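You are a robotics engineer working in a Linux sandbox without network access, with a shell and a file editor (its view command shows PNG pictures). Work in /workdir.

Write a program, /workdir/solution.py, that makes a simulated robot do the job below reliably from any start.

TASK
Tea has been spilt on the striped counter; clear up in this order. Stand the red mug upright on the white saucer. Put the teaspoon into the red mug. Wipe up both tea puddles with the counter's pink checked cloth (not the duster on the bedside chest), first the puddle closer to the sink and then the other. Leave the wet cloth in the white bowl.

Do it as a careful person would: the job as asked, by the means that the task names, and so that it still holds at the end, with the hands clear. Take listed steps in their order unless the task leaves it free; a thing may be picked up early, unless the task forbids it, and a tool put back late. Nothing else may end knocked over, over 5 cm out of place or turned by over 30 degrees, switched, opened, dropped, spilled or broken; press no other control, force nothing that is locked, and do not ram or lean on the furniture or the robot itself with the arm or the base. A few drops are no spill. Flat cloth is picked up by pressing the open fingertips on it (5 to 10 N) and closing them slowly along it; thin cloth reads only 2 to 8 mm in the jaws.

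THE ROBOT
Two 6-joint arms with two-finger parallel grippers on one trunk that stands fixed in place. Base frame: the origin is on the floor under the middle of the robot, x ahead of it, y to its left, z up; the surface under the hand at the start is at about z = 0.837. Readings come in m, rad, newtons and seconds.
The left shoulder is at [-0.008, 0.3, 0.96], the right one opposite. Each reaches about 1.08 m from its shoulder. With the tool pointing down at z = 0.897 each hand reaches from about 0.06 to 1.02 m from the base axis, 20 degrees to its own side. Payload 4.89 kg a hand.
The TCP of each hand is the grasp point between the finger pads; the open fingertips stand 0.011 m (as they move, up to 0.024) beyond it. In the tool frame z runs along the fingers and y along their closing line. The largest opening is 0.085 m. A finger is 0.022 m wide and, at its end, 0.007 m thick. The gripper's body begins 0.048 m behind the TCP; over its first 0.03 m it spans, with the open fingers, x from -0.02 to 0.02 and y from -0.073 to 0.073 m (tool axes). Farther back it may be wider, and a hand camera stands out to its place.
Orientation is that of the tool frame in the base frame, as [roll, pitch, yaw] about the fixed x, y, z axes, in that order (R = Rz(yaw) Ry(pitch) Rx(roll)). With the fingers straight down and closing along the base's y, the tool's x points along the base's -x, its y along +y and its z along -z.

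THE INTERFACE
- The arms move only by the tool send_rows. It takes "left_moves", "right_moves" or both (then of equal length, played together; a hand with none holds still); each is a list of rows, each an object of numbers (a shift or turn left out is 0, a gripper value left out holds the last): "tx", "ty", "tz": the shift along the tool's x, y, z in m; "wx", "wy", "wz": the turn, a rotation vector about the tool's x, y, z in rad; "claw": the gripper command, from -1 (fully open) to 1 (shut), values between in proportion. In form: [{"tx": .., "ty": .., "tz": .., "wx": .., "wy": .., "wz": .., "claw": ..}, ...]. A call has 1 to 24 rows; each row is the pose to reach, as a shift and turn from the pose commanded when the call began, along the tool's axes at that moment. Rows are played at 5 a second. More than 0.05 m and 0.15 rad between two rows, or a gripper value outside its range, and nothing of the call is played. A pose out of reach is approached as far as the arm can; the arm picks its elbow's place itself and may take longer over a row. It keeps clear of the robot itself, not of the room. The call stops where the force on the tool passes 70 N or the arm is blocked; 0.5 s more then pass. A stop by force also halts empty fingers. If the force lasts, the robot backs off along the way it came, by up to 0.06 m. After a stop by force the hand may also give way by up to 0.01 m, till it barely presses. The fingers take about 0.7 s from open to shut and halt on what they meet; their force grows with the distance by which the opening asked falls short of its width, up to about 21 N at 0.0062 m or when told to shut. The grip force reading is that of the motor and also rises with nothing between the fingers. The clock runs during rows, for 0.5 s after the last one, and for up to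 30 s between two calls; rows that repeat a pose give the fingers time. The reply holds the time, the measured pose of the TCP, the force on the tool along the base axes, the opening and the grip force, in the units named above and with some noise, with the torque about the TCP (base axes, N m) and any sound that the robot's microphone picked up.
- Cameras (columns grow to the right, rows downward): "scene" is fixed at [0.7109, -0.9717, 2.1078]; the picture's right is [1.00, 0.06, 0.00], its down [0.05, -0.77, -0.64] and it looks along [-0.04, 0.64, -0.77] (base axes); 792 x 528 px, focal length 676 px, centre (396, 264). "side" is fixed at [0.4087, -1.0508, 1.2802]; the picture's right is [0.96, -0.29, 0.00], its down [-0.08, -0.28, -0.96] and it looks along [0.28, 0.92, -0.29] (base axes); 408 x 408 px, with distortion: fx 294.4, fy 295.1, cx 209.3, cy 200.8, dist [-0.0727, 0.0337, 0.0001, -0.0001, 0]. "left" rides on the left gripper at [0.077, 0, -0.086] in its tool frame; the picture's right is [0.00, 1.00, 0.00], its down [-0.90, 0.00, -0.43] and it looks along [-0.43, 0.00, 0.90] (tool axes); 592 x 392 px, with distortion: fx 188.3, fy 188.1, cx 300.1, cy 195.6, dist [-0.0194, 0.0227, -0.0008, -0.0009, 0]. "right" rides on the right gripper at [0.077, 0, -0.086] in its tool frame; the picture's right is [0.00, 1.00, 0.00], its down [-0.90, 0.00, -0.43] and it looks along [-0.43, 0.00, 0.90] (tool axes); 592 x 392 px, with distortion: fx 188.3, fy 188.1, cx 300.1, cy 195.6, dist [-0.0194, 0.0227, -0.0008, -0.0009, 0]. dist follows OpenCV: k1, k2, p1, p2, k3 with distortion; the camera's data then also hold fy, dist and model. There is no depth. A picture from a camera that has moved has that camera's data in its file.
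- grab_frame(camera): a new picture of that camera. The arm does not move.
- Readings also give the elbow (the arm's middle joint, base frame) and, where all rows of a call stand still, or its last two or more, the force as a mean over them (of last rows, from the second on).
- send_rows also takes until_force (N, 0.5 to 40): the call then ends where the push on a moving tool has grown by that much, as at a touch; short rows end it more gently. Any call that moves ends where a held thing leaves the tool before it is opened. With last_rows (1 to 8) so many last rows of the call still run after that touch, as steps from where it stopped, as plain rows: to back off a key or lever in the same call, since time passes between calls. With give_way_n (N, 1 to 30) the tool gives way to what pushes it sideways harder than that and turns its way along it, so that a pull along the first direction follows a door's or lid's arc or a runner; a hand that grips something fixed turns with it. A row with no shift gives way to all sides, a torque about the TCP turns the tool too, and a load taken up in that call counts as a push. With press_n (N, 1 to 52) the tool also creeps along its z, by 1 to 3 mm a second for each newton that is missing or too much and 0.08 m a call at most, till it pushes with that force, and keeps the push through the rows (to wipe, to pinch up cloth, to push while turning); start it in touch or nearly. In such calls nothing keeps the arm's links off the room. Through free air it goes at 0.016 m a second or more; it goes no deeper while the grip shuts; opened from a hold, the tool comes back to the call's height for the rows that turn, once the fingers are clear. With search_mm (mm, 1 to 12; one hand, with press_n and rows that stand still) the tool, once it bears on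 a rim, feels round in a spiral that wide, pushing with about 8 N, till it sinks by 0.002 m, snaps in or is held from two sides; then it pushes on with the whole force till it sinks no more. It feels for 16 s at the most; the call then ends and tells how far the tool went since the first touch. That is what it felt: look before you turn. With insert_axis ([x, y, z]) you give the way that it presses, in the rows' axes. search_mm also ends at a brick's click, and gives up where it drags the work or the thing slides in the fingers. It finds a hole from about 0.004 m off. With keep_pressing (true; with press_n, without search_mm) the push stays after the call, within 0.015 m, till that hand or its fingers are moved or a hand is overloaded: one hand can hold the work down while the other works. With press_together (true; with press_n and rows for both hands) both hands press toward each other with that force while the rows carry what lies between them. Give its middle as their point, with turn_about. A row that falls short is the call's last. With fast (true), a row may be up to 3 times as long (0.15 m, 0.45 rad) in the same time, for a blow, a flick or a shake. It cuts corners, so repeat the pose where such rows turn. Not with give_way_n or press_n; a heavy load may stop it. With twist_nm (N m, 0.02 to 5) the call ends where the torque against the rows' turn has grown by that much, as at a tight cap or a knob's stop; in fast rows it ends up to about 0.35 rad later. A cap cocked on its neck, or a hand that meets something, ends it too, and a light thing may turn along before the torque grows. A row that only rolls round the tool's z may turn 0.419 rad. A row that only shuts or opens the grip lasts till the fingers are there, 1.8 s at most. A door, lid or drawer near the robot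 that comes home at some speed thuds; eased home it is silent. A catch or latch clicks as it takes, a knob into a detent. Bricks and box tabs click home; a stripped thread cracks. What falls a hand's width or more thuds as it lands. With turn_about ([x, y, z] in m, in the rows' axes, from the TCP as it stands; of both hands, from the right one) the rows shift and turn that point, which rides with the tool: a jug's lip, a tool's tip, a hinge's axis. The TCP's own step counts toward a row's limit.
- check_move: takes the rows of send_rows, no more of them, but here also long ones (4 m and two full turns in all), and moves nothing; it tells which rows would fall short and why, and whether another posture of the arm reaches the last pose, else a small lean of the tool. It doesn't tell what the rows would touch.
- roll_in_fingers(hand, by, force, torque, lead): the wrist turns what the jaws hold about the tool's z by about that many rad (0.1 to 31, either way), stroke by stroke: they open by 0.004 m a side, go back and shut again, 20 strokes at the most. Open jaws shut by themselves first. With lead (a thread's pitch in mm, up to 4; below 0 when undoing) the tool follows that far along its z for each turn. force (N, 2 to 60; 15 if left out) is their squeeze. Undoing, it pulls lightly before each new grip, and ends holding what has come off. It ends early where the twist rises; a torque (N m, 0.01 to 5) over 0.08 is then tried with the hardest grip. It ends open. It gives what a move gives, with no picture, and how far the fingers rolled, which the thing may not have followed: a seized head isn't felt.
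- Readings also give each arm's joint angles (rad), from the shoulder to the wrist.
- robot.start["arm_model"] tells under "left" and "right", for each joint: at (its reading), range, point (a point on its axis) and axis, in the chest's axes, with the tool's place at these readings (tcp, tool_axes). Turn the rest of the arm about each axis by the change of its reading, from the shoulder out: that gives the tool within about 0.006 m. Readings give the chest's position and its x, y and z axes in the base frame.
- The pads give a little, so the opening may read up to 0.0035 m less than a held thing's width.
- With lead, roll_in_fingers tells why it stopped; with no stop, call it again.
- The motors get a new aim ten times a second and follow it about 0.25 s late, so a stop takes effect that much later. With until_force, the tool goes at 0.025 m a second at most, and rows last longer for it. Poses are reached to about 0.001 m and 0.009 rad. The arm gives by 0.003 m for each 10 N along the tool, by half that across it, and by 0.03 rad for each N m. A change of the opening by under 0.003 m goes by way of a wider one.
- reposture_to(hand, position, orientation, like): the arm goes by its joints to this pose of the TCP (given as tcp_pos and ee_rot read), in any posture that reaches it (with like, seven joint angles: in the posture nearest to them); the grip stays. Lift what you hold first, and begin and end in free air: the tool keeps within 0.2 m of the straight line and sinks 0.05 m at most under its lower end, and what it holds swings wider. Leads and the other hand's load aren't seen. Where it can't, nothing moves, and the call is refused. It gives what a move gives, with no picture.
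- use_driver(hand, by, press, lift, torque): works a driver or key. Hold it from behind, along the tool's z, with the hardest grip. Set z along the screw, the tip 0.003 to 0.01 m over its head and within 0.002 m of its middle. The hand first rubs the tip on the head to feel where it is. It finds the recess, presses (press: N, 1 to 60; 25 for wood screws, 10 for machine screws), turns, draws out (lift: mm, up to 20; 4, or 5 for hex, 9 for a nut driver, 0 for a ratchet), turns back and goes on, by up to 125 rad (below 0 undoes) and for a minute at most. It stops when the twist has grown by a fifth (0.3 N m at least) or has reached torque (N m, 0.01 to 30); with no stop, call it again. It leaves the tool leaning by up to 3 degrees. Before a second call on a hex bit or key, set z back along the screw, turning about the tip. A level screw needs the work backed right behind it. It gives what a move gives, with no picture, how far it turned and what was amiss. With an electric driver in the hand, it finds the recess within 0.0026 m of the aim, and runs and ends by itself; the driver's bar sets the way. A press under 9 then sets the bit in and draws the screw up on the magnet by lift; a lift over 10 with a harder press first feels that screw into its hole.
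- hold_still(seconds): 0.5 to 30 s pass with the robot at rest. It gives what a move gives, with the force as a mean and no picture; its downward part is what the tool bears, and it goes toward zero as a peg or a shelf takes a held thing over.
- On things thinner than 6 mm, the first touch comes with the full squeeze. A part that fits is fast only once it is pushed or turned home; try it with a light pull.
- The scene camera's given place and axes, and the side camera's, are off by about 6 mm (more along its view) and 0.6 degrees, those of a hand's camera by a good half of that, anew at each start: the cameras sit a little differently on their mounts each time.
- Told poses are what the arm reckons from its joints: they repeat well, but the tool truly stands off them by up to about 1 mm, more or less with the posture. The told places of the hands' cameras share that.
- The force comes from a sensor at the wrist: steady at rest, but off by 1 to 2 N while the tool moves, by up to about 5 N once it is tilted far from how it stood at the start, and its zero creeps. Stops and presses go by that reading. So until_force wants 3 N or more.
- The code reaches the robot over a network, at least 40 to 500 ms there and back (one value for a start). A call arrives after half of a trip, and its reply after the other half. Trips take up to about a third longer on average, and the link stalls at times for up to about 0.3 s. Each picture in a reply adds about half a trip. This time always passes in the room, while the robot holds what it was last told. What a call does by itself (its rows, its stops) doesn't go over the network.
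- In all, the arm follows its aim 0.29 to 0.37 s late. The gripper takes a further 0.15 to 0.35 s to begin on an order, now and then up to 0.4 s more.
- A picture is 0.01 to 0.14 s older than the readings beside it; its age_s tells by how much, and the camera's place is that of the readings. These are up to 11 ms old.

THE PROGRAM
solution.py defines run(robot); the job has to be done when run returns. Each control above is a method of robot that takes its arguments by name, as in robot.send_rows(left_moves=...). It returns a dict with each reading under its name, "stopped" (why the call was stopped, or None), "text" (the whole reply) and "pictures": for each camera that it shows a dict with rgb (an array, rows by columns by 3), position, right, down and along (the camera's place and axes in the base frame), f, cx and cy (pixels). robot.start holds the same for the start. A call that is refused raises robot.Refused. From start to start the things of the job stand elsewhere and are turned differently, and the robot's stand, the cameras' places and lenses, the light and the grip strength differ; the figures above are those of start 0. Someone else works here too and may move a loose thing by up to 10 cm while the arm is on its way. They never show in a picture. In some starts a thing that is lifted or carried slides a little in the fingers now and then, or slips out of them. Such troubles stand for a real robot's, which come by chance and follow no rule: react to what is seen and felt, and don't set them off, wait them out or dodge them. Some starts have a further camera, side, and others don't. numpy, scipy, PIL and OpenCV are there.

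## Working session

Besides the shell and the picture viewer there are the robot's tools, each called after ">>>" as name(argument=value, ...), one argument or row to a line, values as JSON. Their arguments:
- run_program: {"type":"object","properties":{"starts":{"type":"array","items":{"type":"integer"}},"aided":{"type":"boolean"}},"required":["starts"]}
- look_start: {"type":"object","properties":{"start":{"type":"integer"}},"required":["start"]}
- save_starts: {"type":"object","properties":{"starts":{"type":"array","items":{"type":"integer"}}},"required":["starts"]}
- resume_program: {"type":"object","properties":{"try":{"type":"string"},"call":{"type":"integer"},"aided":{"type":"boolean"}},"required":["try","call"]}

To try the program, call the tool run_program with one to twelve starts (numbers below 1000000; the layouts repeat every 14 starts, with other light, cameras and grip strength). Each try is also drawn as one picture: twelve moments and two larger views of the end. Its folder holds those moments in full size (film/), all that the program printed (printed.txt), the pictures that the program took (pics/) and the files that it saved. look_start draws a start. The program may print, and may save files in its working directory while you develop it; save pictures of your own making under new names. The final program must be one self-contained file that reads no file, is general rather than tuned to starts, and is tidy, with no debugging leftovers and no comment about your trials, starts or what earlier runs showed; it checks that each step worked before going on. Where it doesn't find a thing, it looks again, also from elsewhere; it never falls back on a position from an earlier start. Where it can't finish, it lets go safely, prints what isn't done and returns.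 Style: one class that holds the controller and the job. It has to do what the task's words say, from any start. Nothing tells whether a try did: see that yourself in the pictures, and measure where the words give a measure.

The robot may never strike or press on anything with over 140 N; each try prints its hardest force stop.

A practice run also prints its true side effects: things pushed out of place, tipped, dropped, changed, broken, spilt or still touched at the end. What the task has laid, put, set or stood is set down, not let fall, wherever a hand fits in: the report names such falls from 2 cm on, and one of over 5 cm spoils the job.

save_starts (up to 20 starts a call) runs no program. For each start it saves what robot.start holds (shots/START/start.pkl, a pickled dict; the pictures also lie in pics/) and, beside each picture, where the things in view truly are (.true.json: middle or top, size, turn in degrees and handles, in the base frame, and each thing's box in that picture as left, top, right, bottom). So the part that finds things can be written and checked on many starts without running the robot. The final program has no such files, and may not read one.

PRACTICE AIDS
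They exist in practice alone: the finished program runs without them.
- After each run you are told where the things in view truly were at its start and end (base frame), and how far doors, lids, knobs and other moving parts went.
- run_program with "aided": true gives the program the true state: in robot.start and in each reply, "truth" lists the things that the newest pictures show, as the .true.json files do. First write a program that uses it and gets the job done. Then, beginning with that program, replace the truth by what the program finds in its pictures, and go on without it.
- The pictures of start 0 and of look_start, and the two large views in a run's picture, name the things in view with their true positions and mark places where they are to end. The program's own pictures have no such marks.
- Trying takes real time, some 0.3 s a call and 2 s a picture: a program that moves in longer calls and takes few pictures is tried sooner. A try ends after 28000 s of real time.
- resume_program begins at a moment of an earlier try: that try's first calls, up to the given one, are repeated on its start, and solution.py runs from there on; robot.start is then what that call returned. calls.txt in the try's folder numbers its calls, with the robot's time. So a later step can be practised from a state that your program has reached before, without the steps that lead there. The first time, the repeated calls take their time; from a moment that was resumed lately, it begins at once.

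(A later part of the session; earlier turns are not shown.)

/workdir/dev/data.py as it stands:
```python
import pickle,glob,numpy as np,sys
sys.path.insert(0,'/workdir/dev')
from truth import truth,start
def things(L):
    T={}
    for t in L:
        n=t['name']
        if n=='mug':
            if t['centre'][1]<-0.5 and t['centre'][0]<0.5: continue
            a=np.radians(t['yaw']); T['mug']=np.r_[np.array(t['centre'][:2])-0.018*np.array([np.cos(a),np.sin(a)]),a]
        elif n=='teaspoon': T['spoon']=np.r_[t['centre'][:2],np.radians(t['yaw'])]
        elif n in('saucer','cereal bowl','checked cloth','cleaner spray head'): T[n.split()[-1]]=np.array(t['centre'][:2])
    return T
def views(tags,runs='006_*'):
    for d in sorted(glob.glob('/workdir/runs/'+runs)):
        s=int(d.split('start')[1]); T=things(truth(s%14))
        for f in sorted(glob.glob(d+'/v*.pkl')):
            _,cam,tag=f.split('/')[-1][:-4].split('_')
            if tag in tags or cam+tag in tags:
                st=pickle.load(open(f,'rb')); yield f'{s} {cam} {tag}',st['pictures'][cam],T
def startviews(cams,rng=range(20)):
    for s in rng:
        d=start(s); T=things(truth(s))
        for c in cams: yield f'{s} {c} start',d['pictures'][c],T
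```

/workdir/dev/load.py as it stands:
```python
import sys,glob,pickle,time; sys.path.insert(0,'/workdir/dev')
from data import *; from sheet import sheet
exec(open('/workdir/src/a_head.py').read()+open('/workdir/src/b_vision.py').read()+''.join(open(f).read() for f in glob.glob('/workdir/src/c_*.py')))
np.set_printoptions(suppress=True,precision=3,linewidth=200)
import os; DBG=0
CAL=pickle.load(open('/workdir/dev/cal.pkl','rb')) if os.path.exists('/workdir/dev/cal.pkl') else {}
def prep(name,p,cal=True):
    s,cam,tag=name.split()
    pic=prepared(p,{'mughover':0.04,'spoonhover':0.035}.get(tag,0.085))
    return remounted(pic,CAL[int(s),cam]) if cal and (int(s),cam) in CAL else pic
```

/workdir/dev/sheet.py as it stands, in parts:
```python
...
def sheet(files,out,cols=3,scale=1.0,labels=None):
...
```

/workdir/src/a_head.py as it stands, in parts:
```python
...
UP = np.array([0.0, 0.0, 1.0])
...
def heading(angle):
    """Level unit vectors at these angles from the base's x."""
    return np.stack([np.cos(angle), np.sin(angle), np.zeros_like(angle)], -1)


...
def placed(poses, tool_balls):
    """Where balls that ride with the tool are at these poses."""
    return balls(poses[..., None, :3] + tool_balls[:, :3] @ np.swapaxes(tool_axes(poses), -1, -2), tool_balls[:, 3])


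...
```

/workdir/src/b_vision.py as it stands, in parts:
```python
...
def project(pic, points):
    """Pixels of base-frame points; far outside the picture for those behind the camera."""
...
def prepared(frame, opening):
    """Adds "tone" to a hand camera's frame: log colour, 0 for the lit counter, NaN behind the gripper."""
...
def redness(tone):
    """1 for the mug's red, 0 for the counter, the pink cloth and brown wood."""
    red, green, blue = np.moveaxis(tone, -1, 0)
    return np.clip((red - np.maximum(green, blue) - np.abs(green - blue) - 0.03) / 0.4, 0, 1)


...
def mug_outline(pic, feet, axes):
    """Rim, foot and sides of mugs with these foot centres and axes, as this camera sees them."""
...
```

>>> run_program(
  starts=[0,2,3],
  aided=true,
)

```text
start 0: the program ran to its end; ended at 131 s after 61 calls; force stops 0; side effects: none; picture: runs/008_start0/film.png
truly, at the start (base frame, m): mug middle [0.958, -0.401, 0.884], turned 109.0 degrees; saucer middle [0.513, -0.337, 0.847], turned 176.0 degrees; teaspoon middle [0.408, -0.045, 0.844], turned -129.0 degrees; checked cloth middle [0.612, 0.313, 0.847], its own corners [[0.541, 0.263, 0.848], [0.537, 0.345, 0.842], [0.537, 0.347, 0.855], [0.534, 0.28, 0.852]], 19% lying open; cereal bowl middle [0.41, 0.36, 0.871], turned 35.0 degrees; cleaner spray head middle [0.442, -0.615, 0.953], turned -20.0 degrees; cleaner spray trigger middle [0.42, -0.607, 1.014], turned to -0.0 degrees (shut 0.0, open 22.0); nozzle cap middle [0.465, -0.722, 1.031], turned -110.0 degrees; cleaner spray bottle middle [0.46, -0.622, 0.921], turned -20.0 degrees; sink plug middle [0.455, -0.512, 0.851], turned -90.0 degrees; sponge middle [0.34, -0.512, 0.853]; washing-up liquid middle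 [0.465, -0.722, 0.935], turned -110.0 degrees; mug middle [0.338, -0.615, 0.884], turned 70.0 degrees
truly, at the end (base frame, m): mug middle [0.509, -0.324, 0.891], turned 106.0 degrees; saucer middle [0.513, -0.337, 0.847], turned 176.0 degrees; teaspoon middle [0.526, -0.323, 0.914], turned -128.0 degrees; checked cloth middle [0.612, 0.313, 0.847], its own corners [[0.541, 0.263, 0.848], [0.537, 0.345, 0.842], [0.537, 0.347, 0.855], [0.534, 0.28, 0.852]], 19% lying open; cereal bowl middle [0.41, 0.36, 0.871], turned 35.0 degrees; cleaner spray head middle [0.442, -0.615, 0.953], turned -20.0 degrees; cleaner spray trigger middle [0.42, -0.607, 1.014], turned to -0.0 degrees (shut 0.0, open 22.0); nozzle cap middle [0.465, -0.722, 1.031], turned -110.0 degrees; cleaner spray bottle middle [0.46, -0.622, 0.921], turned -20.0 degrees; washing-up liquid middle [0.465, -0.722, 0.935], turned -110.0 degrees; mug middle [0.338, -0.615, 0.884], turned 70.0 degrees; tumbler middle [0.34, -0.729, 0.883], turned -90.0 degrees; sink plug middle [0.455, -0.512, 0.851], turned -90.0 degrees; sponge middle [0.34, -0.512, 0.853]
truly, parts that move: cleaner spray trigger turns from 0 (shut) to 22 (open) degrees: -0 at the start, -0 to -0 on the way, -0 at the end; tap nozzle turns from 0 (shut) to 28 (open) degrees: -0 at the start, -0 to -0 on the way, -0 at the end; tap hose turns from 0 (shut) to 22 (open) degrees: -0 at the start, -0 to -0 on the way, -0 at the end
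3.7 r travel<take_spoon [ 0.4331 -0.0131  0.9117  0.9111 -0.302 ] err 0.5 F [1.0, -0.5, 0.2] T [0.05, 0.1, -0.05] o 0.0352 0.0  
#43 look right
   find spoon [ 0.408  -0.0455  4.0167] ERR [-0.  -0.5] -1 deg
#44 96.3 r take_spoon<spoon_into_mug [ 0.4325 -0.0136  0.8782  0.9093 -0.597 ] err 0.3 F [1.5, -1.2, 0.2] T [0.12, 0.11, -0.16] o 0.0352 0.1  
#45 98.3 r touch<take_spoon [ 0.433  -0.0132  0.8624  0.9166 -0.6   ] err 7.4 F [0.9, -0.9, 1.8] T [0.06, 0.04, -0.12] o 0.0352 0.0 {'until_force': 3} stopped in row 3 (right hand): touch; the commanded pose now lies on the row's line, as far along as t
#46 99.5 r take_spoon<spoon_into_mug [ 0.4332 -0.0134  0.8644  0.9164 -0.6   ] err 0.3 F [1.3, -0.6, 0.3] T [0.05, 0.08, -0.12] o 0.0352 0.0  
#47 102.9 r take_spoon<spoon_into_mug [ 0.4331 -0.0133  0.8644  0.9154 -0.6   ] err 0.1 F [1.7, -0.4, -0.2] T [0.0, 0.14, -0.13] o 0.0085 20.7  
#48 104.6 r take_spoon<spoon_into_mug [ 0.4331 -0.0135  0.8993  0.915  -0.599 ] err 0.2 F [1.6, -0.8, -0.4] T [0.06, 0.13, -0.16] o 0.0085 21.0  
#49 look right
      TRUE teaspoon [0.408, -0.045, 0.879] -129.0 1
#50 107.2 r travel<spoon_into_mug [ 0.4639 -0.1365  0.8997  0.9995 -0.599 ] err 0.4 F [1.1, -1.0, -0.4] T [0.08, 0.08, -0.13] o 0.0085 21.3  
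#51 111.5 r spoon_into_mug [ 0.5239 -0.3286  1.0735  1.0056  0.649 ] err 0.8 F [-0.6, -0.8, -0.1] T [0.12, -0.04, 0.0] o 0.0085 21.1  
#52 look right
      TRUE teaspoon [0.527, -0.323, 1.029] -130.0 72
   find mug [ 0.5141 -0.3411  1.8151  0.009 ] ERR [0.2 0.2] -2 deg
#53 117.6 r touch<spoon_into_mug [ 0.5179 -0.3355  0.9664  0.9976  0.653 ] err 1.1 F [-0.5, -0.9, 0.1] T [0.11, -0.03, 0.03] o 0.0085 20.8 {'until_force': 3} 
#54 look right
      TRUE teaspoon [0.521, -0.33, 0.921] -129.0 72
#55 120.8 r release<spoon_into_mug [ 0.518  -0.3364  0.9663  0.9976  0.653 ] err 0.9 F [-0.2, -0.8, 0.1] T [0.11, -0.01, 0.04] o 0.0303 0.1  
#56 122.7 r release<spoon_into_mug [ 0.5178 -0.336   1.0366  0.9976  0.653 ] err 0.5 F [-0.3, -0.2, 0.7] T [0.01, 0.01, -0.01] o 0.0303 0.0  
#57 124.7 r travel<view [ 0.5014 -0.3612  1.0709  0.9967  0.201 ] err 0.3 F [0.0, 0.1, 0.2] T [-0.01, 0.01, 0.0] o 0.0851 0.1  
#58 look right
      TRUE teaspoon [0.526, -0.323, 0.914] -128.0 67
#59 127.4 r travel<view [ 0.5432 -0.2946  1.0646  1.0015 -0.257 ] err 0.8 F [1.0, -1.2, 0.6] T [0.17, 0.09, -0.06] o 0.0851 0.1  
#60 look right
#61 130.8 r rest [ 0.4498 -0.6213  1.2488 -0.0016 -0.    ] err 1.8 F [0.8, -0.3, -0.6] T [0.05, 0.13, 0.0] o 0.0851 0.1  
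All done.

start 2: the program ran to its end; ended at 156 s after 88 calls; force stops 0; side effects: none; picture: runs/008_start2/film.png
truly, at the start (base frame, m): mug middle [0.818, -0.064, 0.884], turned -91.0 degrees; saucer middle [0.442, -0.17, 0.847], turned -176.0 degrees; teaspoon middle [0.515, 0.246, 0.844], turned 65.0 degrees; checked cloth middle [0.662, 0.413, 0.847], its own corners [[0.591, 0.363, 0.848], [0.587, 0.445, 0.842], [0.587, 0.447, 0.855], [0.584, 0.38, 0.852]], 19% lying open; cereal bowl middle [0.481, 0.43, 0.871], turned -165.0 degrees; cleaner spray trigger middle [0.47, -0.518, 1.014], turned to -0.0 degrees (shut 0.0, open 22.0); cleaner spray head middle [0.492, -0.526, 0.953], turned -20.0 degrees
truly, at the end (base frame, m): mug middle [0.442, -0.184, 0.891], turned -91.0 degrees; saucer middle [0.442, -0.17, 0.847], turned -176.0 degrees; teaspoon middle [0.432, -0.188, 0.915], turned 65.0 degrees; checked cloth middle [0.662, 0.413, 0.847], its own corners [[0.591, 0.363, 0.848], [0.587, 0.445, 0.842], [0.587, 0.447, 0.855], [0.584, 0.38, 0.852]], 19% lying open; cereal bowl middle [0.481, 0.43, 0.871], turned -165.0 degrees; nozzle cap middle [0.515, -0.632, 1.031], turned -110.0 degrees; cleaner spray head middle [0.492, -0.526, 0.953], turned -20.0 degrees; cleaner spray trigger middle [0.47, -0.518, 1.014], turned to -0.0 degrees (shut 0.0, open 22.0); washing-up liquid middle [0.515, -0.632, 0.935], turned -110.0 degrees; cleaner spray bottle middle [0.51, -0.532, 0.921], turned -20.0 degrees; tumbler middle [0.39, -0.639, 0.883], turned -90.0 degrees; mug middle [0.388, -0.524, 0.884], turned 70.0 degrees; sponge middle [0.39, -0.422, 0.853]
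truly, parts that move: cleaner spray trigger turns from 0 (shut) to 22 (open) degrees: -0 at the start, -0 to -0 on the way, -0 at the end; tap nozzle turns from 0 (shut) to 28 (open) degrees: -0 at the start, -0 to -0 on the way, -0 at the end; top counter drawer slides from 0 (shut) to 380 (open) mm: 0 at the start, 0 to 0 on the way, 0 at the end; right sink cupboard door turns from 0 (shut) to 100 (open) degrees: 0 at the start, 0 to 0 on the way, 0 at the end
 [0.513  0.248  1.0921] ERR [-2.  2.] -2 deg
#69 124.8 l travel<take_spoon [ 0.4949  0.2121  0.9129 -2.0501 -0.297 ] err 1.0 F [-1.2, -0.4, 0.0] T [0.06, -0.16, -0.03] o 0.0347 0.1  
#70 look left
   find spoon [0.5155 0.2465 1.1444] ERR [0.5 0.5] 1 deg
#71 126.6 l take_spoon<spoon_into_mug [ 0.4968  0.2102  0.8779 -2.0485 -0.602 ] err 0.4 F [-3.2, -0.4, -0.2] T [0.04, -0.4, -0.19] o 0.0347 0.1  
#72 128.3 l touch<take_spoon [ 0.4973  0.2102  0.8622 -2.0495 -0.602 ] err 7.2 F [-2.7, -1.2, 0.4] T [0.12, -0.38, -0.15] o 0.0347 0.1 {'until_force': 3} stopped in row 3 (left hand): touch; the commanded pose now lies on the row's line, as far along as th
#73 129.2 l take_spoon<spoon_into_mug [ 0.4972  0.2099  0.8641 -2.0475 -0.602 ] err 0.3 F [-2.8, -0.8, -0.1] T [0.09, -0.37, -0.15] o 0.0347 0.0  
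#74 132.1 l take_spoon<spoon_into_mug [ 0.4973  0.2099  0.8642 -2.0475 -0.602 ] err 0.1 F [-2.9, -0.9, -0.4] T [0.12, -0.39, -0.16] o 0.0079 41.8  
#75 133.4 l take_spoon<spoon_into_mug [ 0.4973  0.2104  0.8991 -2.0491 -0.6   ] err 0.5 F [-2.8, -0.3, -0.8] T [0.05, -0.37, -0.17] o 0.0079 41.7  
#76 look left
      TRUE teaspoon [0.514, 0.246, 0.879] 65.0 2
#77 135.5 l travel<spoon_into_mug [ 0.4719  0.0419  0.899  -2.0046 -0.604 ] err 1.1 F [-2.9, -0.5, -0.7] T [0.08, -0.38, -0.18] o 0.0079 41.7  
#78 139.4 l spoon_into_mug [ 0.4399 -0.1786  1.0753 -2.001   0.651 ] err 2.3 F [4.1, 1.7, 1.2] T [-0.03, 0.42, -0.27] o 0.0079 41.3  
#79 look left
      TRUE teaspoon [0.436, -0.187, 1.031] 64.0 75
   find mug None 
#80 144.7 l touch<spoon_into_mug [ 0.4404 -0.1706  0.9658 -2.001   0.651 ] err 0.8 F [3.8, 1.3, 1.3] T [0.01, 0.37, -0.27] o 0.0079 41.4 {'until_force': 3} 
#81 look left
      TRUE teaspoon [0.437, -0.179, 0.921] 64.0 75
#82 147.5 l release<spoon_into_mug [ 0.4403 -0.1706  0.9661 -2.      0.658 ] err 0.3 F [4.0, 1.3, 1.2] T [-0.02, 0.39, -0.28] o 0.0301 0.1  
#83 149.0 l release<spoon_into_mug [ 0.4402 -0.1706  1.0362 -1.9986  0.651 ] err 0.1 F [3.8, 0.7, 1.1] T [0.04, 0.38, -0.31] o 0.0301 0.0  
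#84 150.9 l travel<view [ 0.4433 -0.1411  1.0711 -1.6029  0.201 ] err 0.3 F [2.1, 0.7, 0.2] T [-0.08, 0.3, -0.07] o 0.0851 0.0  
#85 look left
      TRUE teaspoon [0.432, -0.188, 0.915] 65.0 69
#86 152.8 l travel<view [ 0.4421 -0.2113  1.0672 -1.5967 -0.199 ] err 0.7 F [-1.0, -0.1, -0.3] T [0.02, -0.15, -0.01] o 0.0851 0.1  
#87 look left
#88 156.4 l rest [ 0.4784  0.3699  1.2297  0.0058 -0.047 ] err 1.6 F [0.1, 0.6, 0.3] T [-0.07, -0.01, 0.0] o 0.0851 0.1  
All done.

start 3: the program ran to its end; ended at 164 s after 95 calls; force stops 0; side effects: none; picture: runs/008_start3/film.png
truly, at the start (base frame, m): mug middle [1.028, -0.17, 0.884], turned 171.0 degrees; saucer middle [0.453, -0.128, 0.847], turned 138.0 degrees; teaspoon middle [0.45, 0.139, 0.844], turned -9.0 degrees; checked cloth middle [0.712, 0.413, 0.847], its own corners [[0.641, 0.363, 0.848], [0.637, 0.445, 0.842], [0.637, 0.447, 0.855], [0.634, 0.38, 0.852]], 19% lying open; cereal bowl middle [0.482, 0.453, 0.871], turned -131.0 degrees; cleaner spray trigger middle [0.52, -0.528, 1.014], turned to -0.0 degrees (shut 0.0, open 22.0); cleaner spray head middle [0.542, -0.536, 0.953], turned -20.0 degrees; nozzle cap middle [0.565, -0.643, 1.031], turned -110.0 degrees; mug middle [0.438, -0.536, 0.884], turned 70.0 degrees; washing-up liquid middle [0.565, -0.643, 0.935], turned -110.0 degrees; tumbler middle [0.44, -0.65, 0.883], turned -90.0 degrees; cleaner spray bottle middle [0.56, -0.543, 0.921], turned -20.0 degrees; sponge middle [0.44, -0.433, 0.853]
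truly, at the end (base frame, m): mug middle [0.433, -0.13, 0.891], turned 174.0 degrees; saucer middle [0.453, -0.128, 0.847], turned 138.0 degrees; teaspoon middle [0.434, -0.119, 0.914], turned -36.0 degrees; checked cloth middle [0.712, 0.413, 0.847], its own corners [[0.641, 0.363, 0.848], [0.637, 0.445, 0.842], [0.637, 0.447, 0.855], [0.634, 0.38, 0.852]], 19% lying open; cereal bowl middle [0.482, 0.453, 0.871], turned -131.0 degrees; nozzle cap middle [0.565, -0.643, 1.031], turned -110.0 degrees; cleaner spray head middle [0.542, -0.536, 0.953], turned -20.0 degrees; cleaner spray trigger middle [0.52, -0.528, 1.014], turned to -0.0 degrees (shut 0.0, open 22.0); washing-up liquid middle [0.565, -0.643, 0.935], turned -110.0 degrees; cleaner spray bottle middle [0.56, -0.543, 0.921], turned -20.0 degrees; mug middle [0.438, -0.536, 0.884], turned 70.0 degrees; tumbler middle [0.44, -0.65, 0.883], turned -90.0 degrees; sponge middle [0.44, -0.433, 0.853]
truly, parts that move: cleaner spray trigger turns from 0 (shut) to 22 (open) degrees: -0 at the start, -0 to -0 on the way, -0 at the end; top counter drawer slides from 0 (shut) to 380 (open) mm: 0 at the start, 0 to 0 on the way, 0 at the end
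-5 deg
#76 131.9 r travel<take_spoon [ 0.414   0.1518  0.912   2.9039 -0.299 ] err 1.0 F [0.9, 0.1, 0.4] T [-0.02, 0.15, 0.01] o 0.0349 0.1  
#77 look right
   find spoon [0.45   0.1375 6.1336] ERR [-0.  -1.5] 0 deg
#78 133.8 r take_spoon<spoon_into_mug [ 0.4112  0.1477  0.8783  2.9026 -0.599 ] err 0.8 F [1.3, -0.8, 0.5] T [0.09, 0.18, 0.05] o 0.0349 0.0  
#79 135.5 r touch<take_spoon [ 0.4107  0.1467  0.8626  2.9046 -0.599 ] err 7.6 F [1.4, -0.9, 0.9] T [0.09, 0.15, 0.07] o 0.0349 0.1 {'until_force': 3} stopped in row 3 (right hand): touch; the commanded pose now lies on the row's line, as far along as t
#80 136.4 r take_spoon<spoon_into_mug [ 0.4107  0.1468  0.8646  2.905  -0.6   ] err 0.1 F [0.7, -0.3, -0.1] T [0.01, 0.08, 0.01] o 0.0349 0.1  
#81 139.3 r take_spoon<spoon_into_mug [ 0.4111  0.1461  0.8647  2.9034 -0.599 ] err 0.8 F [1.1, -0.3, 0.1] T [0.02, 0.13, 0.01] o 0.0084 38.1  
#82 140.6 r take_spoon<spoon_into_mug [ 0.411   0.1466  0.8996  2.9039 -0.599 ] err 0.5 F [0.9, -0.8, -1.1] T [0.06, 0.07, 0.05] o 0.0084 37.8  
#83 look right
      TRUE teaspoon [0.45, 0.139, 0.879] -10.0 1
#84 142.3 r travel<spoon_into_mug [ 0.42    0.0756  0.8998  2.3977 -0.599 ] err 0.9 F [0.4, -0.5, -0.9] T [0.03, 0.02, 0.02] o 0.0084 38.0  
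#85 146.3 r spoon_into_mug [ 0.4387 -0.1246  1.0736  2.4032  0.653 ] err 1.6 F [1.0, 2.6, -0.2] T [-0.34, 0.15, 0.28] o 0.008 37.9  
#86 look right
      TRUE teaspoon [0.435, -0.119, 1.03] -34.0 72
   find mug [ 0.4504 -0.1332  3.002   0.009 ] ERR [-0.5 -1.3] -2 deg
#87 151.6 r touch<spoon_into_mug [ 0.4456 -0.13    0.9669  2.3947  0.644 ] err 1.1 F [0.5, 2.8, -0.1] T [-0.36, 0.06, 0.27] o 0.008 38.5 {'until_force': 3} 
#88 look right
      TRUE teaspoon [0.443, -0.125, 0.923] -35.0 71
#89 154.1 r release<spoon_into_mug [ 0.4456 -0.13    0.967   2.3947  0.644 ] err 0.1 F [0.1, 2.7, 0.1] T [-0.34, 0.01, 0.23] o 0.0304 0.1  
#90 155.7 r release<spoon_into_mug [ 0.4458 -0.1304  1.0364  2.394   0.642 ] err 0.7 F [0.3, 2.9, -0.1] T [-0.36, 0.04, 0.23] o 0.0304 0.1  
#91 158.0 r travel<view [ 0.4513 -0.1575  1.0711  1.6047  0.204 ] err 0.9 F [0.6, 1.5, 0.1] T [-0.22, 0.09, 0.05] o 0.0853 0.2  
#92 look right
      TRUE teaspoon [0.434, -0.119, 0.914] -36.0 67
#93 160.1 r travel<view [ 0.4479 -0.0792  1.0644  1.6027 -0.253 ] err 0.3 F [-1.0, 0.4, 0.0] T [-0.05, -0.16, 0.03] o 0.0853 0.0  
#94 look right
#95 163.8 r rest [ 0.4479 -0.6208  1.25   -0.0016 -0.002 ] err 2.2 F [-0.1, 0.9, 0.1] T [-0.11, -0.02, 0.02] o 0.0853 0.1  
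All done.
```

```bash
cd /workdir; for s in 0 2 3; do echo == $s; grep -n "find\|Trying\|TRUE mug\|TRUE saucer\|mug_onto\|take_mug" runs/008_start$s/printed.txt | cut -c1-210 | head -36; done
```

```text
== 0
4:      TRUE mug [0.958, -0.401, 0.884] 109.0 0
5:      TRUE saucer [0.513, -0.337, 0.847] 176.0 0
28:   find saucer [ 0.5142 -0.3368] ERR [1.2 0.2]
29:   find mug [ 0.9677 -0.4201  1.885   0.    ] ERR [ 3.9 -2. ] -1 deg
30:   find spoon [ 0.4085 -0.046   4.0167] ERR [ 0.5 -1. ] -1 deg
31:   find bowl [0.41   0.3614] ERR [0.  1.4]
32:   find cloth (array([0.6105, 0.3138]), 1888) ERR [-1.5  0.8]
33:   find sink [[0.64  0.18 ]
35:   find puddles [(array([ 0.6224, -0.1784]), 600), (array([0.627 , 0.0208]), 569)] 
38:   find saucer [ 0.5145 -0.3371] ERR [ 1.5 -0.1]
41:   find mug [ 0.9658 -0.4175  1.885   0.    ] ERR [2.  0.5] -1 deg
42:#27 61.2 r travel<take_mug [ 0.9501 -0.4524  0.9869 -0.4039  0.199 ] err 1.2 F [0.3, -0.9, 0.3] T [0.14, 0.05, 0.04] o 0.0396 0.0  
44:   find mug [ 0.9657 -0.4173  1.885   0.    ] ERR [1.9 0.7] -1 deg
45:#29 63.1 r take_mug<mug_onto_saucer [ 0.9488 -0.4512  0.9662 -0.4039  0.199 ] err 0.9 F [-0.1, -0.6, -0.4] T [0.07, -0.05, 0.03] o 0.0396 0.2  
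46:#30 65.8 r touch<take_mug [ 0.9499 -0.4515  0.9263 -0.3975  0.202 ] err 0.6 F [-0.2, -0.5, -0.3] T [0.06, -0.06, 0.04] o 0.0396 0.0 {'until_force': 4} 
47:#31 69.7 r take_mug<mug_onto_saucer [ 0.95   -0.4524  0.9259 -0.3969  0.204 ] err 1.0 F [0.1, -1.3, -0.2] T [0.18, -0.02, 0.06] o 0.0063 20.6  
48:#32 71.3 r take_mug<mug_onto_saucer [ 0.9495 -0.4517  0.9611 -0.3969  0.203 ] err 0.2 F [0.6, -1.2, -3.1] T [0.05, 0.11, 0.02] o 0.0063 20.8  
49:#33 76.0 r mug_onto_saucer [ 0.4985 -0.3706  0.9625 -0.3969  0.203 ] err 2.1 F [0.3, -1.0, -3.1] T [0.03, 0.06, 0.03] o 0.0063 20.8  
51:      TRUE mug [0.509, -0.322, 0.921] 106.0 1
52:   find saucer [ 0.5144 -0.337 ] ERR [ 1.4 -0. ]
53:#35 79.3 r touch<mug_onto_saucer [ 0.4993 -0.3719  0.9321 -0.4059  0.199 ] err 3.3 F [0.0, -0.6, -2.0] T [0.06, -0.03, 0.05] o 0.0063 21.4 {'until_force': 3} stopped in row 5 (right hand): touch; the command
54:#36 81.4 r release<mug_onto_saucer [ 0.4983 -0.372   0.9326 -0.4067  0.201 ] err 1.1 F [0.4, -1.0, 0.3] T [0.14, 0.03, 0.03] o 0.04 0.0  
55:#37 83.2 r release<mug_onto_saucer [ 0.498  -0.3713  1.002  -0.4067  0.203 ] err 1.0 F [0.2, -1.5, -0.4] T [0.2, 0.01, 0.02] o 0.04 0.0  
58:      TRUE mug [0.509, -0.324, 0.891] 106.0 0
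59:   find saucer [ 0.5141 -0.3372] ERR [ 1.1 -0.2]
60:   find mug [ 0.5146 -0.3402  1.8151  0.009 ] ERR [0.7 1.1] -2 deg
63:   find spoon [ 0.409  -0.0445  4.0542] ERR [1.  0.5] 1 deg
66:   find spoon [ 0.408  -0.0455  4.0167] ERR [-0.  -0.5] -1 deg
78:   find mug [ 0.5141 -0.3411  1.8151  0.009 ] ERR [0.2 0.2] -2 deg
== 2
4:      TRUE mug [0.818, -0.064, 0.884] -91.0 0
5:      TRUE saucer [0.442, -0.17, 0.847] -176.0 0
28:   find saucer [ 0.4417 -0.1694] ERR [-0.3  0.6]
29:   find mug [ 0.8194 -0.0476 -1.5359  0.    ] ERR [ 1.1 -1.6] 3 deg
30:   find spoon [0.5155 0.2485 1.1444] ERR [0.5 2.5] 1 deg
31:   find bowl [0.4808 0.429 ] ERR [-0.2 -1. ]
32:   find cloth (array([0.6619, 0.4124]), 2013) ERR [-0.1 -0.6]
33:   find sink [[0.69  0.28 ]
35:   find puddles [(array([ 0.673 , -0.0789]), 612), (array([0.6755, 0.1193]), 571)] 
38:   find saucer [ 0.4437 -0.1694] ERR [1.7 0.6]
41:   find mug [ 0.8199 -0.0446 -1.6057  0.    ] ERR [1.6 1.4] -1 deg
42:#27 51.9 r travel<take_mug [ 0.7883 -0.0247  0.9862  1.0036  0.002 ] err 0.8 F [0.0, 0.3, 0.0] T [-0.03, 0.0, -0.01] o 0.0403 0.1  
44:   find mug [ 0.8188 -0.0457 -1.5359  0.    ] ERR [0.5 0.3] 3 deg
45:#29 53.0 r take_mug<mug_onto_saucer [ 0.7877 -0.0241  0.9664  0.9956  0.002 ] err 0.4 F [-0.5, 0.7, 0.0] T [-0.08, -0.07, -0.01] o 0.0403 0.1  
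46:#30 55.4 r touch<take_mug [ 0.7879 -0.0242  0.926   1.0016  0.    ] err 0.2 F [-0.4, -0.3, 0.0] T [0.05, -0.06, 0.0] o 0.0403 0.0 {'until_force': 4} 
47:#31 59.3 r take_mug<mug_onto_saucer [ 0.7876 -0.0237  0.9264  0.9996 -0.    ] err 0.7 F [0.5, -1.6, 0.9] T [-0.09, -0.2, -0.09] o 0.0065 41.4  
48:#32 60.6 r take_mug<mug_onto_saucer [ 0.7881 -0.0241  0.9603  1.0015 -0.005 ] err 0.7 F [-0.2, 0.0, -3.3] T [0.07, 0.05, -0.03] o 0.0065 42.1  
49:#33 64.5 r mug_onto_saucer [ 0.4121 -0.1486  0.9591  1.0016 -0.    ] err 2.4 F [0.0, 0.9, -3.0] T [-0.05, 0.09, -0.01] o 0.0059 41.1  
51:      TRUE mug [0.443, -0.185, 0.912] -90.0 2
52:   find saucer [ 0.4424 -0.1683] ERR [0.4 1.7]
53:#35 66.7 r touch<mug_onto_saucer [ 0.4119 -0.1481  0.9378  1.0016 -0.    ] err 8.4 F [-0.3, 0.4, -2.2] T [0.04, 0.02, -0.01] o 0.0059 41.1 {'until_force': 3} stopped in row 4 (right hand): touch; the command
54:#36 69.0 r release<mug_onto_saucer [ 0.4114 -0.1486  0.9381  1.0016 -0.    ] err 0.8 F [-0.1, 0.3, -0.4] T [-0.05, -0.04, -0.01] o 0.04 0.0  
55:#37 70.5 r release<mug_onto_saucer [ 0.4111 -0.1489  1.0085  1.0016  0.002 ] err 0.6 F [0.1, 0.1, -1.0] T [-0.01, 0.02, -0.03] o 0.04 0.1  
58:      TRUE mug [0.442, -0.184, 0.891] -91.0 0
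59:   find saucer [ 0.4433 -0.169 ] ERR [1.3 1. ]
60:   find mug [ 0.4429 -0.1659 -1.5359  0.009 ] ERR [0.6 0.1] 3 deg
64:   find spoon None 
67:   find spoon None 
89:   find spoon [0.5155 0.2485 1.1444] ERR [0.5 2.5] 1 deg
93:   find spoon [0.513  0.248  1.0921] ERR [-2.  2.] -2 deg
96:   find spoon [0.5155 0.2465 1.1444] ERR [0.5 0.5] 1 deg
108:   find mug None 
== 3
4:      TRUE mug [1.028, -0.17, 0.884] 171.0 0
5:      TRUE saucer [0.453, -0.128, 0.847] 138.0 0
28:   find saucer [ 0.4534 -0.1281] ERR [ 0.4 -0.1]
29:   find mug [ 1.0471 -0.1774 -0.7679  0.    ] ERR [ 1.3 -4.6] 145 deg
30:   find spoon [0.4505 0.1395 6.1261] ERR [0.5 0.5] 0 deg
31:   find bowl [0.4823 0.4527] ERR [ 0.3 -0.3]
32:   find cloth (array([0.7101, 0.4125]), 2012) ERR [-1.9 -0.5]
33:   find sink [[0.74  0.285]
35:   find puddles [(array([ 0.7233, -0.0788]), 607), (array([0.7258, 0.1197]), 565)] 
38:   find saucer [ 0.4533 -0.1283] ERR [ 0.3 -0.3]
41:   find mug [ 1.0478 -0.1729  3.002   0.    ] ERR [ 2.1 -0.1] 1 deg
42:#27 50.8 r travel<take_mug [ 1.0426 -0.2109  0.9876 -0.002   0.705 ] err 0.6 F [1.9, -0.1, 0.4] T [-0.01, 0.26, 0.02] o 0.04 0.0  
44:   find mug [ 1.0478 -0.1719  2.9322  0.    ] ERR [2.  0.9] -3 deg
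45:#29 51.9 r take_mug<mug_onto_saucer [ 1.0422 -0.211   0.9669 -0.002   0.705 ] err 0.6 F [2.3, -0.2, 0.0] T [0.02, 0.28, 0.04] o 0.04 0.2  
46:#30 54.2 r touch<take_mug [ 1.0412 -0.2103  0.9276 -0.0001  0.698 ] err 1.0 F [2.3, -0.1, -0.1] T [-0.02, 0.25, 0.03] o 0.04 0.1 {'until_force': 4} 
47:#31 58.1 r take_mug<mug_onto_saucer [ 1.0417 -0.2108  0.928   0.0013  0.695 ] err 0.8 F [2.6, -0.4, -0.5] T [-0.02, 0.22, 0.01] o 0.0099 36.9  
48:#32 59.5 r take_mug<mug_onto_saucer [ 1.0426 -0.2106  0.9616  0.0013  0.695 ] err 1.0 F [2.3, -0.4, -3.8] T [-0.08, 0.18, 0.05] o 0.0099 36.9  
49:#33 64.8 r mug_onto_saucer [ 0.446  -0.1674  0.9616  0.0039  0.698 ] err 2.2 F [2.2, -0.3, -2.6] T [-0.08, 0.26, 0.04] o 0.0099 36.6  
51:      TRUE mug [0.432, -0.131, 0.918] 174.0 0
52:   find saucer [ 0.4538 -0.1283] ERR [ 0.8 -0.3]
53:#35 67.3 r touch<mug_onto_saucer [ 0.4471 -0.1661  0.9343  0.0032  0.696 ] err 3.3 F [1.9, -0.2, -2.8] T [-0.08, 0.2, 0.04] o 0.0099 37.0 {'until_force': 3} stopped in row 4 (right hand): touch; the commande
54:#36 69.6 r release<mug_onto_saucer [ 0.4471 -0.1658  0.9346 -0.0049  0.696 ] err 0.4 F [2.3, -0.5, -0.6] T [0.03, 0.21, 0.06] o 0.04 0.0  
55:#37 71.1 r release<mug_onto_saucer [ 0.4472 -0.1661  1.0042 -0.0046  0.697 ] err 0.5 F [2.2, -0.1, -0.3] T [-0.01, 0.22, 0.03] o 0.04 0.0  
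58:      TRUE mug [0.433, -0.13, 0.891] 174.0 0
59:   find saucer None 
60:Trying to stand the mug on the saucer: the mug is not seen on the saucer
65:   find saucer [ 0.4531 -0.1287] ERR [ 0.1 -0.7]
68:   find mug None 
71:   find mug None 
94:   find mug [ 0.4497 -0.1337  3.002   0.009 ] ERR [-1.2 -1.8] -2 deg
97:   find mug None 
100:   find mug [ 0.4497 -0.1326  3.002   0.009 ] ERR [-1.2 -0.7] -2 deg
103:   find spoon [0.4535 0.1415 6.0437] ERR [3.5 2.5] -5 deg
106:   find spoon [0.45   0.1375 6.1336] ERR [-0.  -1.5] 0 deg
118:   find mug [ 0.4504 -0.1332  3.002   0.009 ] ERR [-0.5 -1.3] -2 deg
```

View /workdir/runs/008_start3/film.png

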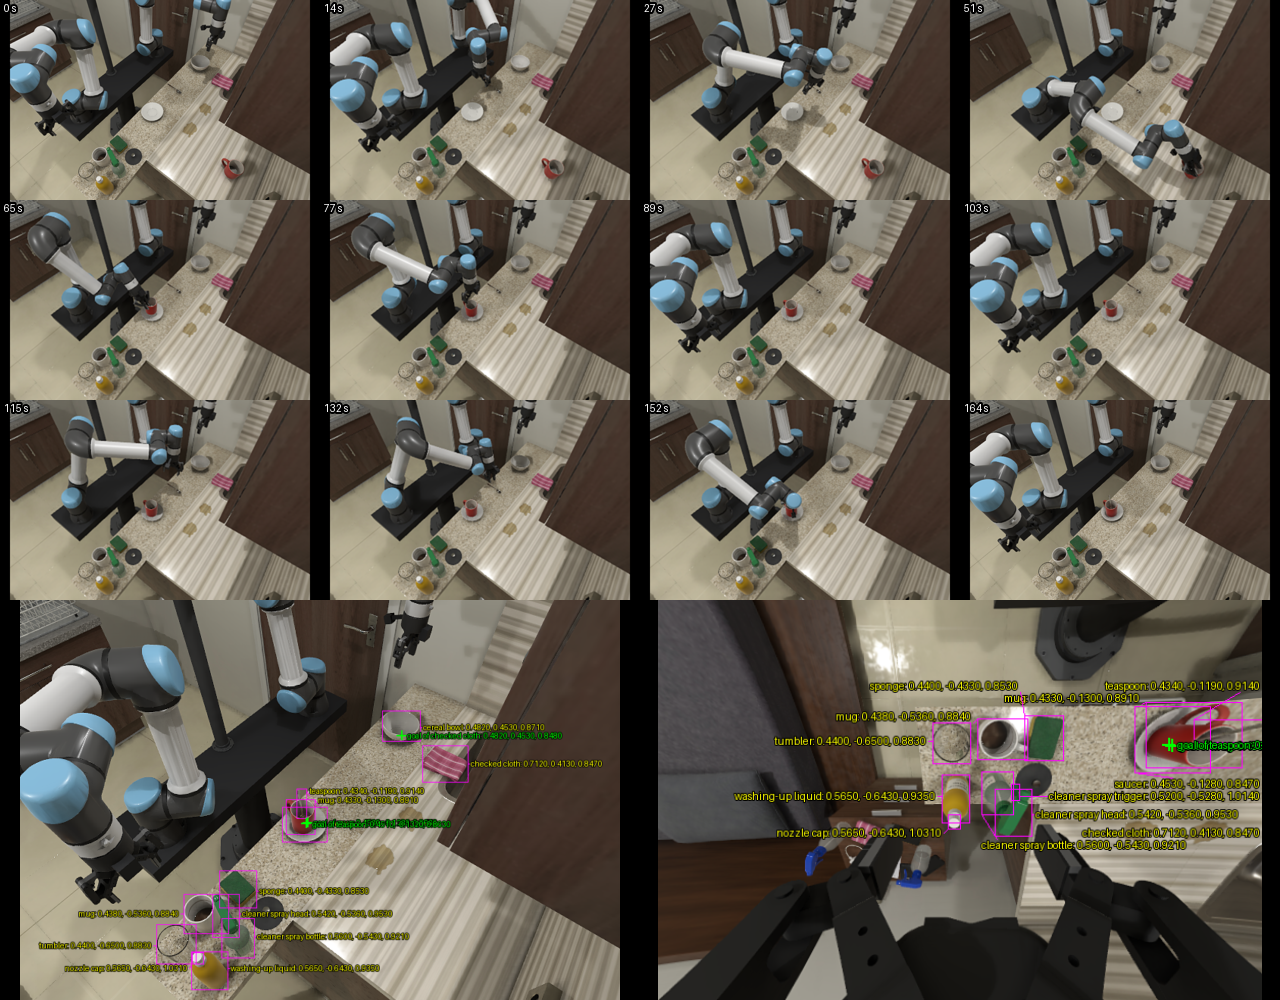

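```bash
cd /workdir/dev; cat >> load.py <<'E'
def P(run,n):
    d=pickle.load(open(glob.glob('/workdir/runs/%s/p%03d.pkl'%(run,n))[0],'rb')); d['pic']=prepared(d['pic'],d['opening']); d['name']='%s #%d'%(run,n); return d
def allP(runs,by=None):
    for f in sorted(sum([glob.glob('/workdir/runs/%s/p*.pkl'%r) for r in runs.split()],[])):
        d=pickle.load(open(f,'rb'))
        if by is None or by(d):
            d['pic']=prepared(d['pic'],d['opening']); d['name']='%s #%d'%(f.split('/')[-2].replace('_start','/'),int(f[-7:-4])); yield d
def tr(d,name):
    t=d['true'].get({"spoon": "teaspoon", "bowl": "cereal bowl", "cloth": "checked cloth"}.get(name, name))
    if t is None: return None
    a=np.radians(t[1] or 0); return np.r_[np.array(t[0][:2])-(0.018*heading(a)[:2] if name=='mug' else 0),a,t[0][2]]
E
grep -B3 "None" ../runs/008_start[23]/printed.txt | grep "look\|None" | cut -c1-80; cat > t_v.py <<'E'
from load import *
D=[P('008_start2',n) for n in (42,44,76,79,85,87)]+[P('008_start3',n) for n in (39,45,47,86,92,94)]
sheet([d['pic']['rgb'] for d in D],'a.png',3,labels=[d['name'] for d in D])
E
python3 t_v.py
```

```text
../runs/008_start2/printed.txt:      TRUE checked cloth [0.662, 0.413, 0.847] No
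../runs/008_start2/printed.txt-#42 look left
../runs/008_start2/printed.txt:   find spoon None 
../runs/008_start2/printed.txt-#44 look left
../runs/008_start2/printed.txt:   find spoon None 
../runs/008_start2/printed.txt-#79 look left
../runs/008_start2/printed.txt:   find mug None 
../runs/008_start3/printed.txt:      TRUE checked cloth [0.712, 0.413, 0.847] No
../runs/008_start3/printed.txt-#39 look right
../runs/008_start3/printed.txt:   find saucer None 
../runs/008_start3/printed.txt-#45 look right
../runs/008_start3/printed.txt:   find mug None 
../runs/008_start3/printed.txt-#47 look right
../runs/008_start3/printed.txt:   find mug None 
../runs/008_start3/printed.txt-#71 look right
../runs/008_start3/printed.txt:   find mug None 
```

View /workdir/dev/a.png

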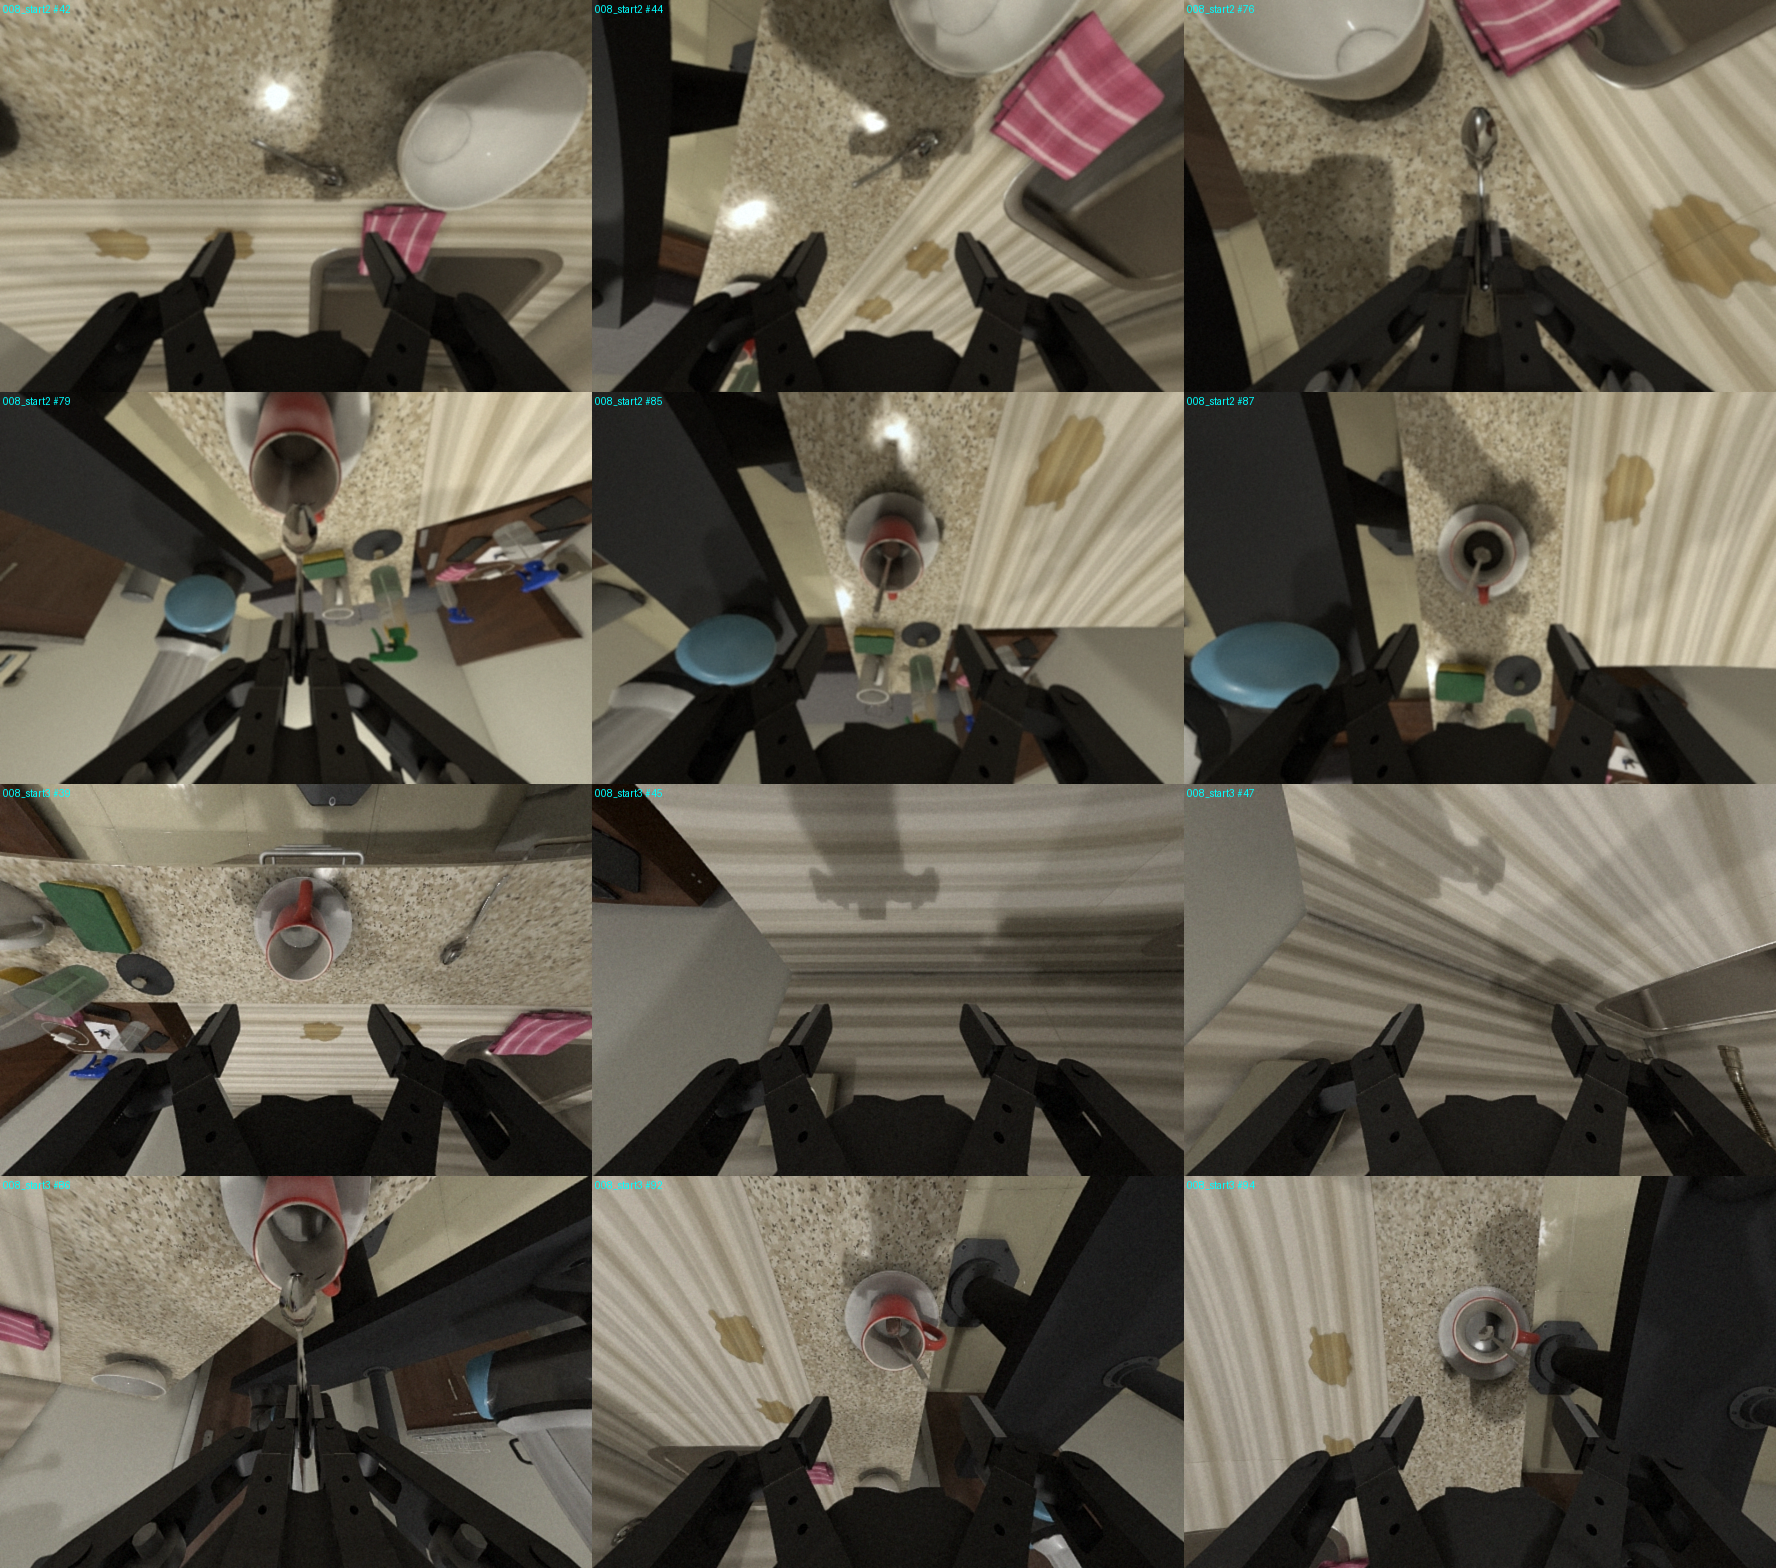

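```bash
cd /workdir/dev; cat > t_v.py <<'E'
from load import *
D=[P('008_start%d'%s,34) for s in (0,2,3)]+[P('008_start0',54),P('008_start2',81),P('008_start3',88)]
L=[]
for d in D:
    o=d['pic']['rgb'].copy()
    if len(d['load'])==1:
        foot=placed(d['pose'],d['load'])[0,:3]
        for u in project(d['pic'],mug_outline(d['pic'],foot[None],UP[None])).reshape(-1,2): cv2.circle(o,tuple(np.int32(u).tolist()),1,(0,255,0),-1)
    L.append(o)
def im(a,lo,hi): return np.dstack([np.uint8(np.clip((np.nan_to_num(a,nan=lo)-lo)/(hi-lo),0,1)*255)]*3)
D2=D[:3]+[P('008_start2',79),P('008_start3',71),P('008_start3',39)]
L+=[im(redness(d['pic']['tone']),0,1) for d in D2]
sheet(L,'a.png',3,labels=[d['name'] for d in D+D2])
E
python3 t_v.py
```

```text
(no output)
```

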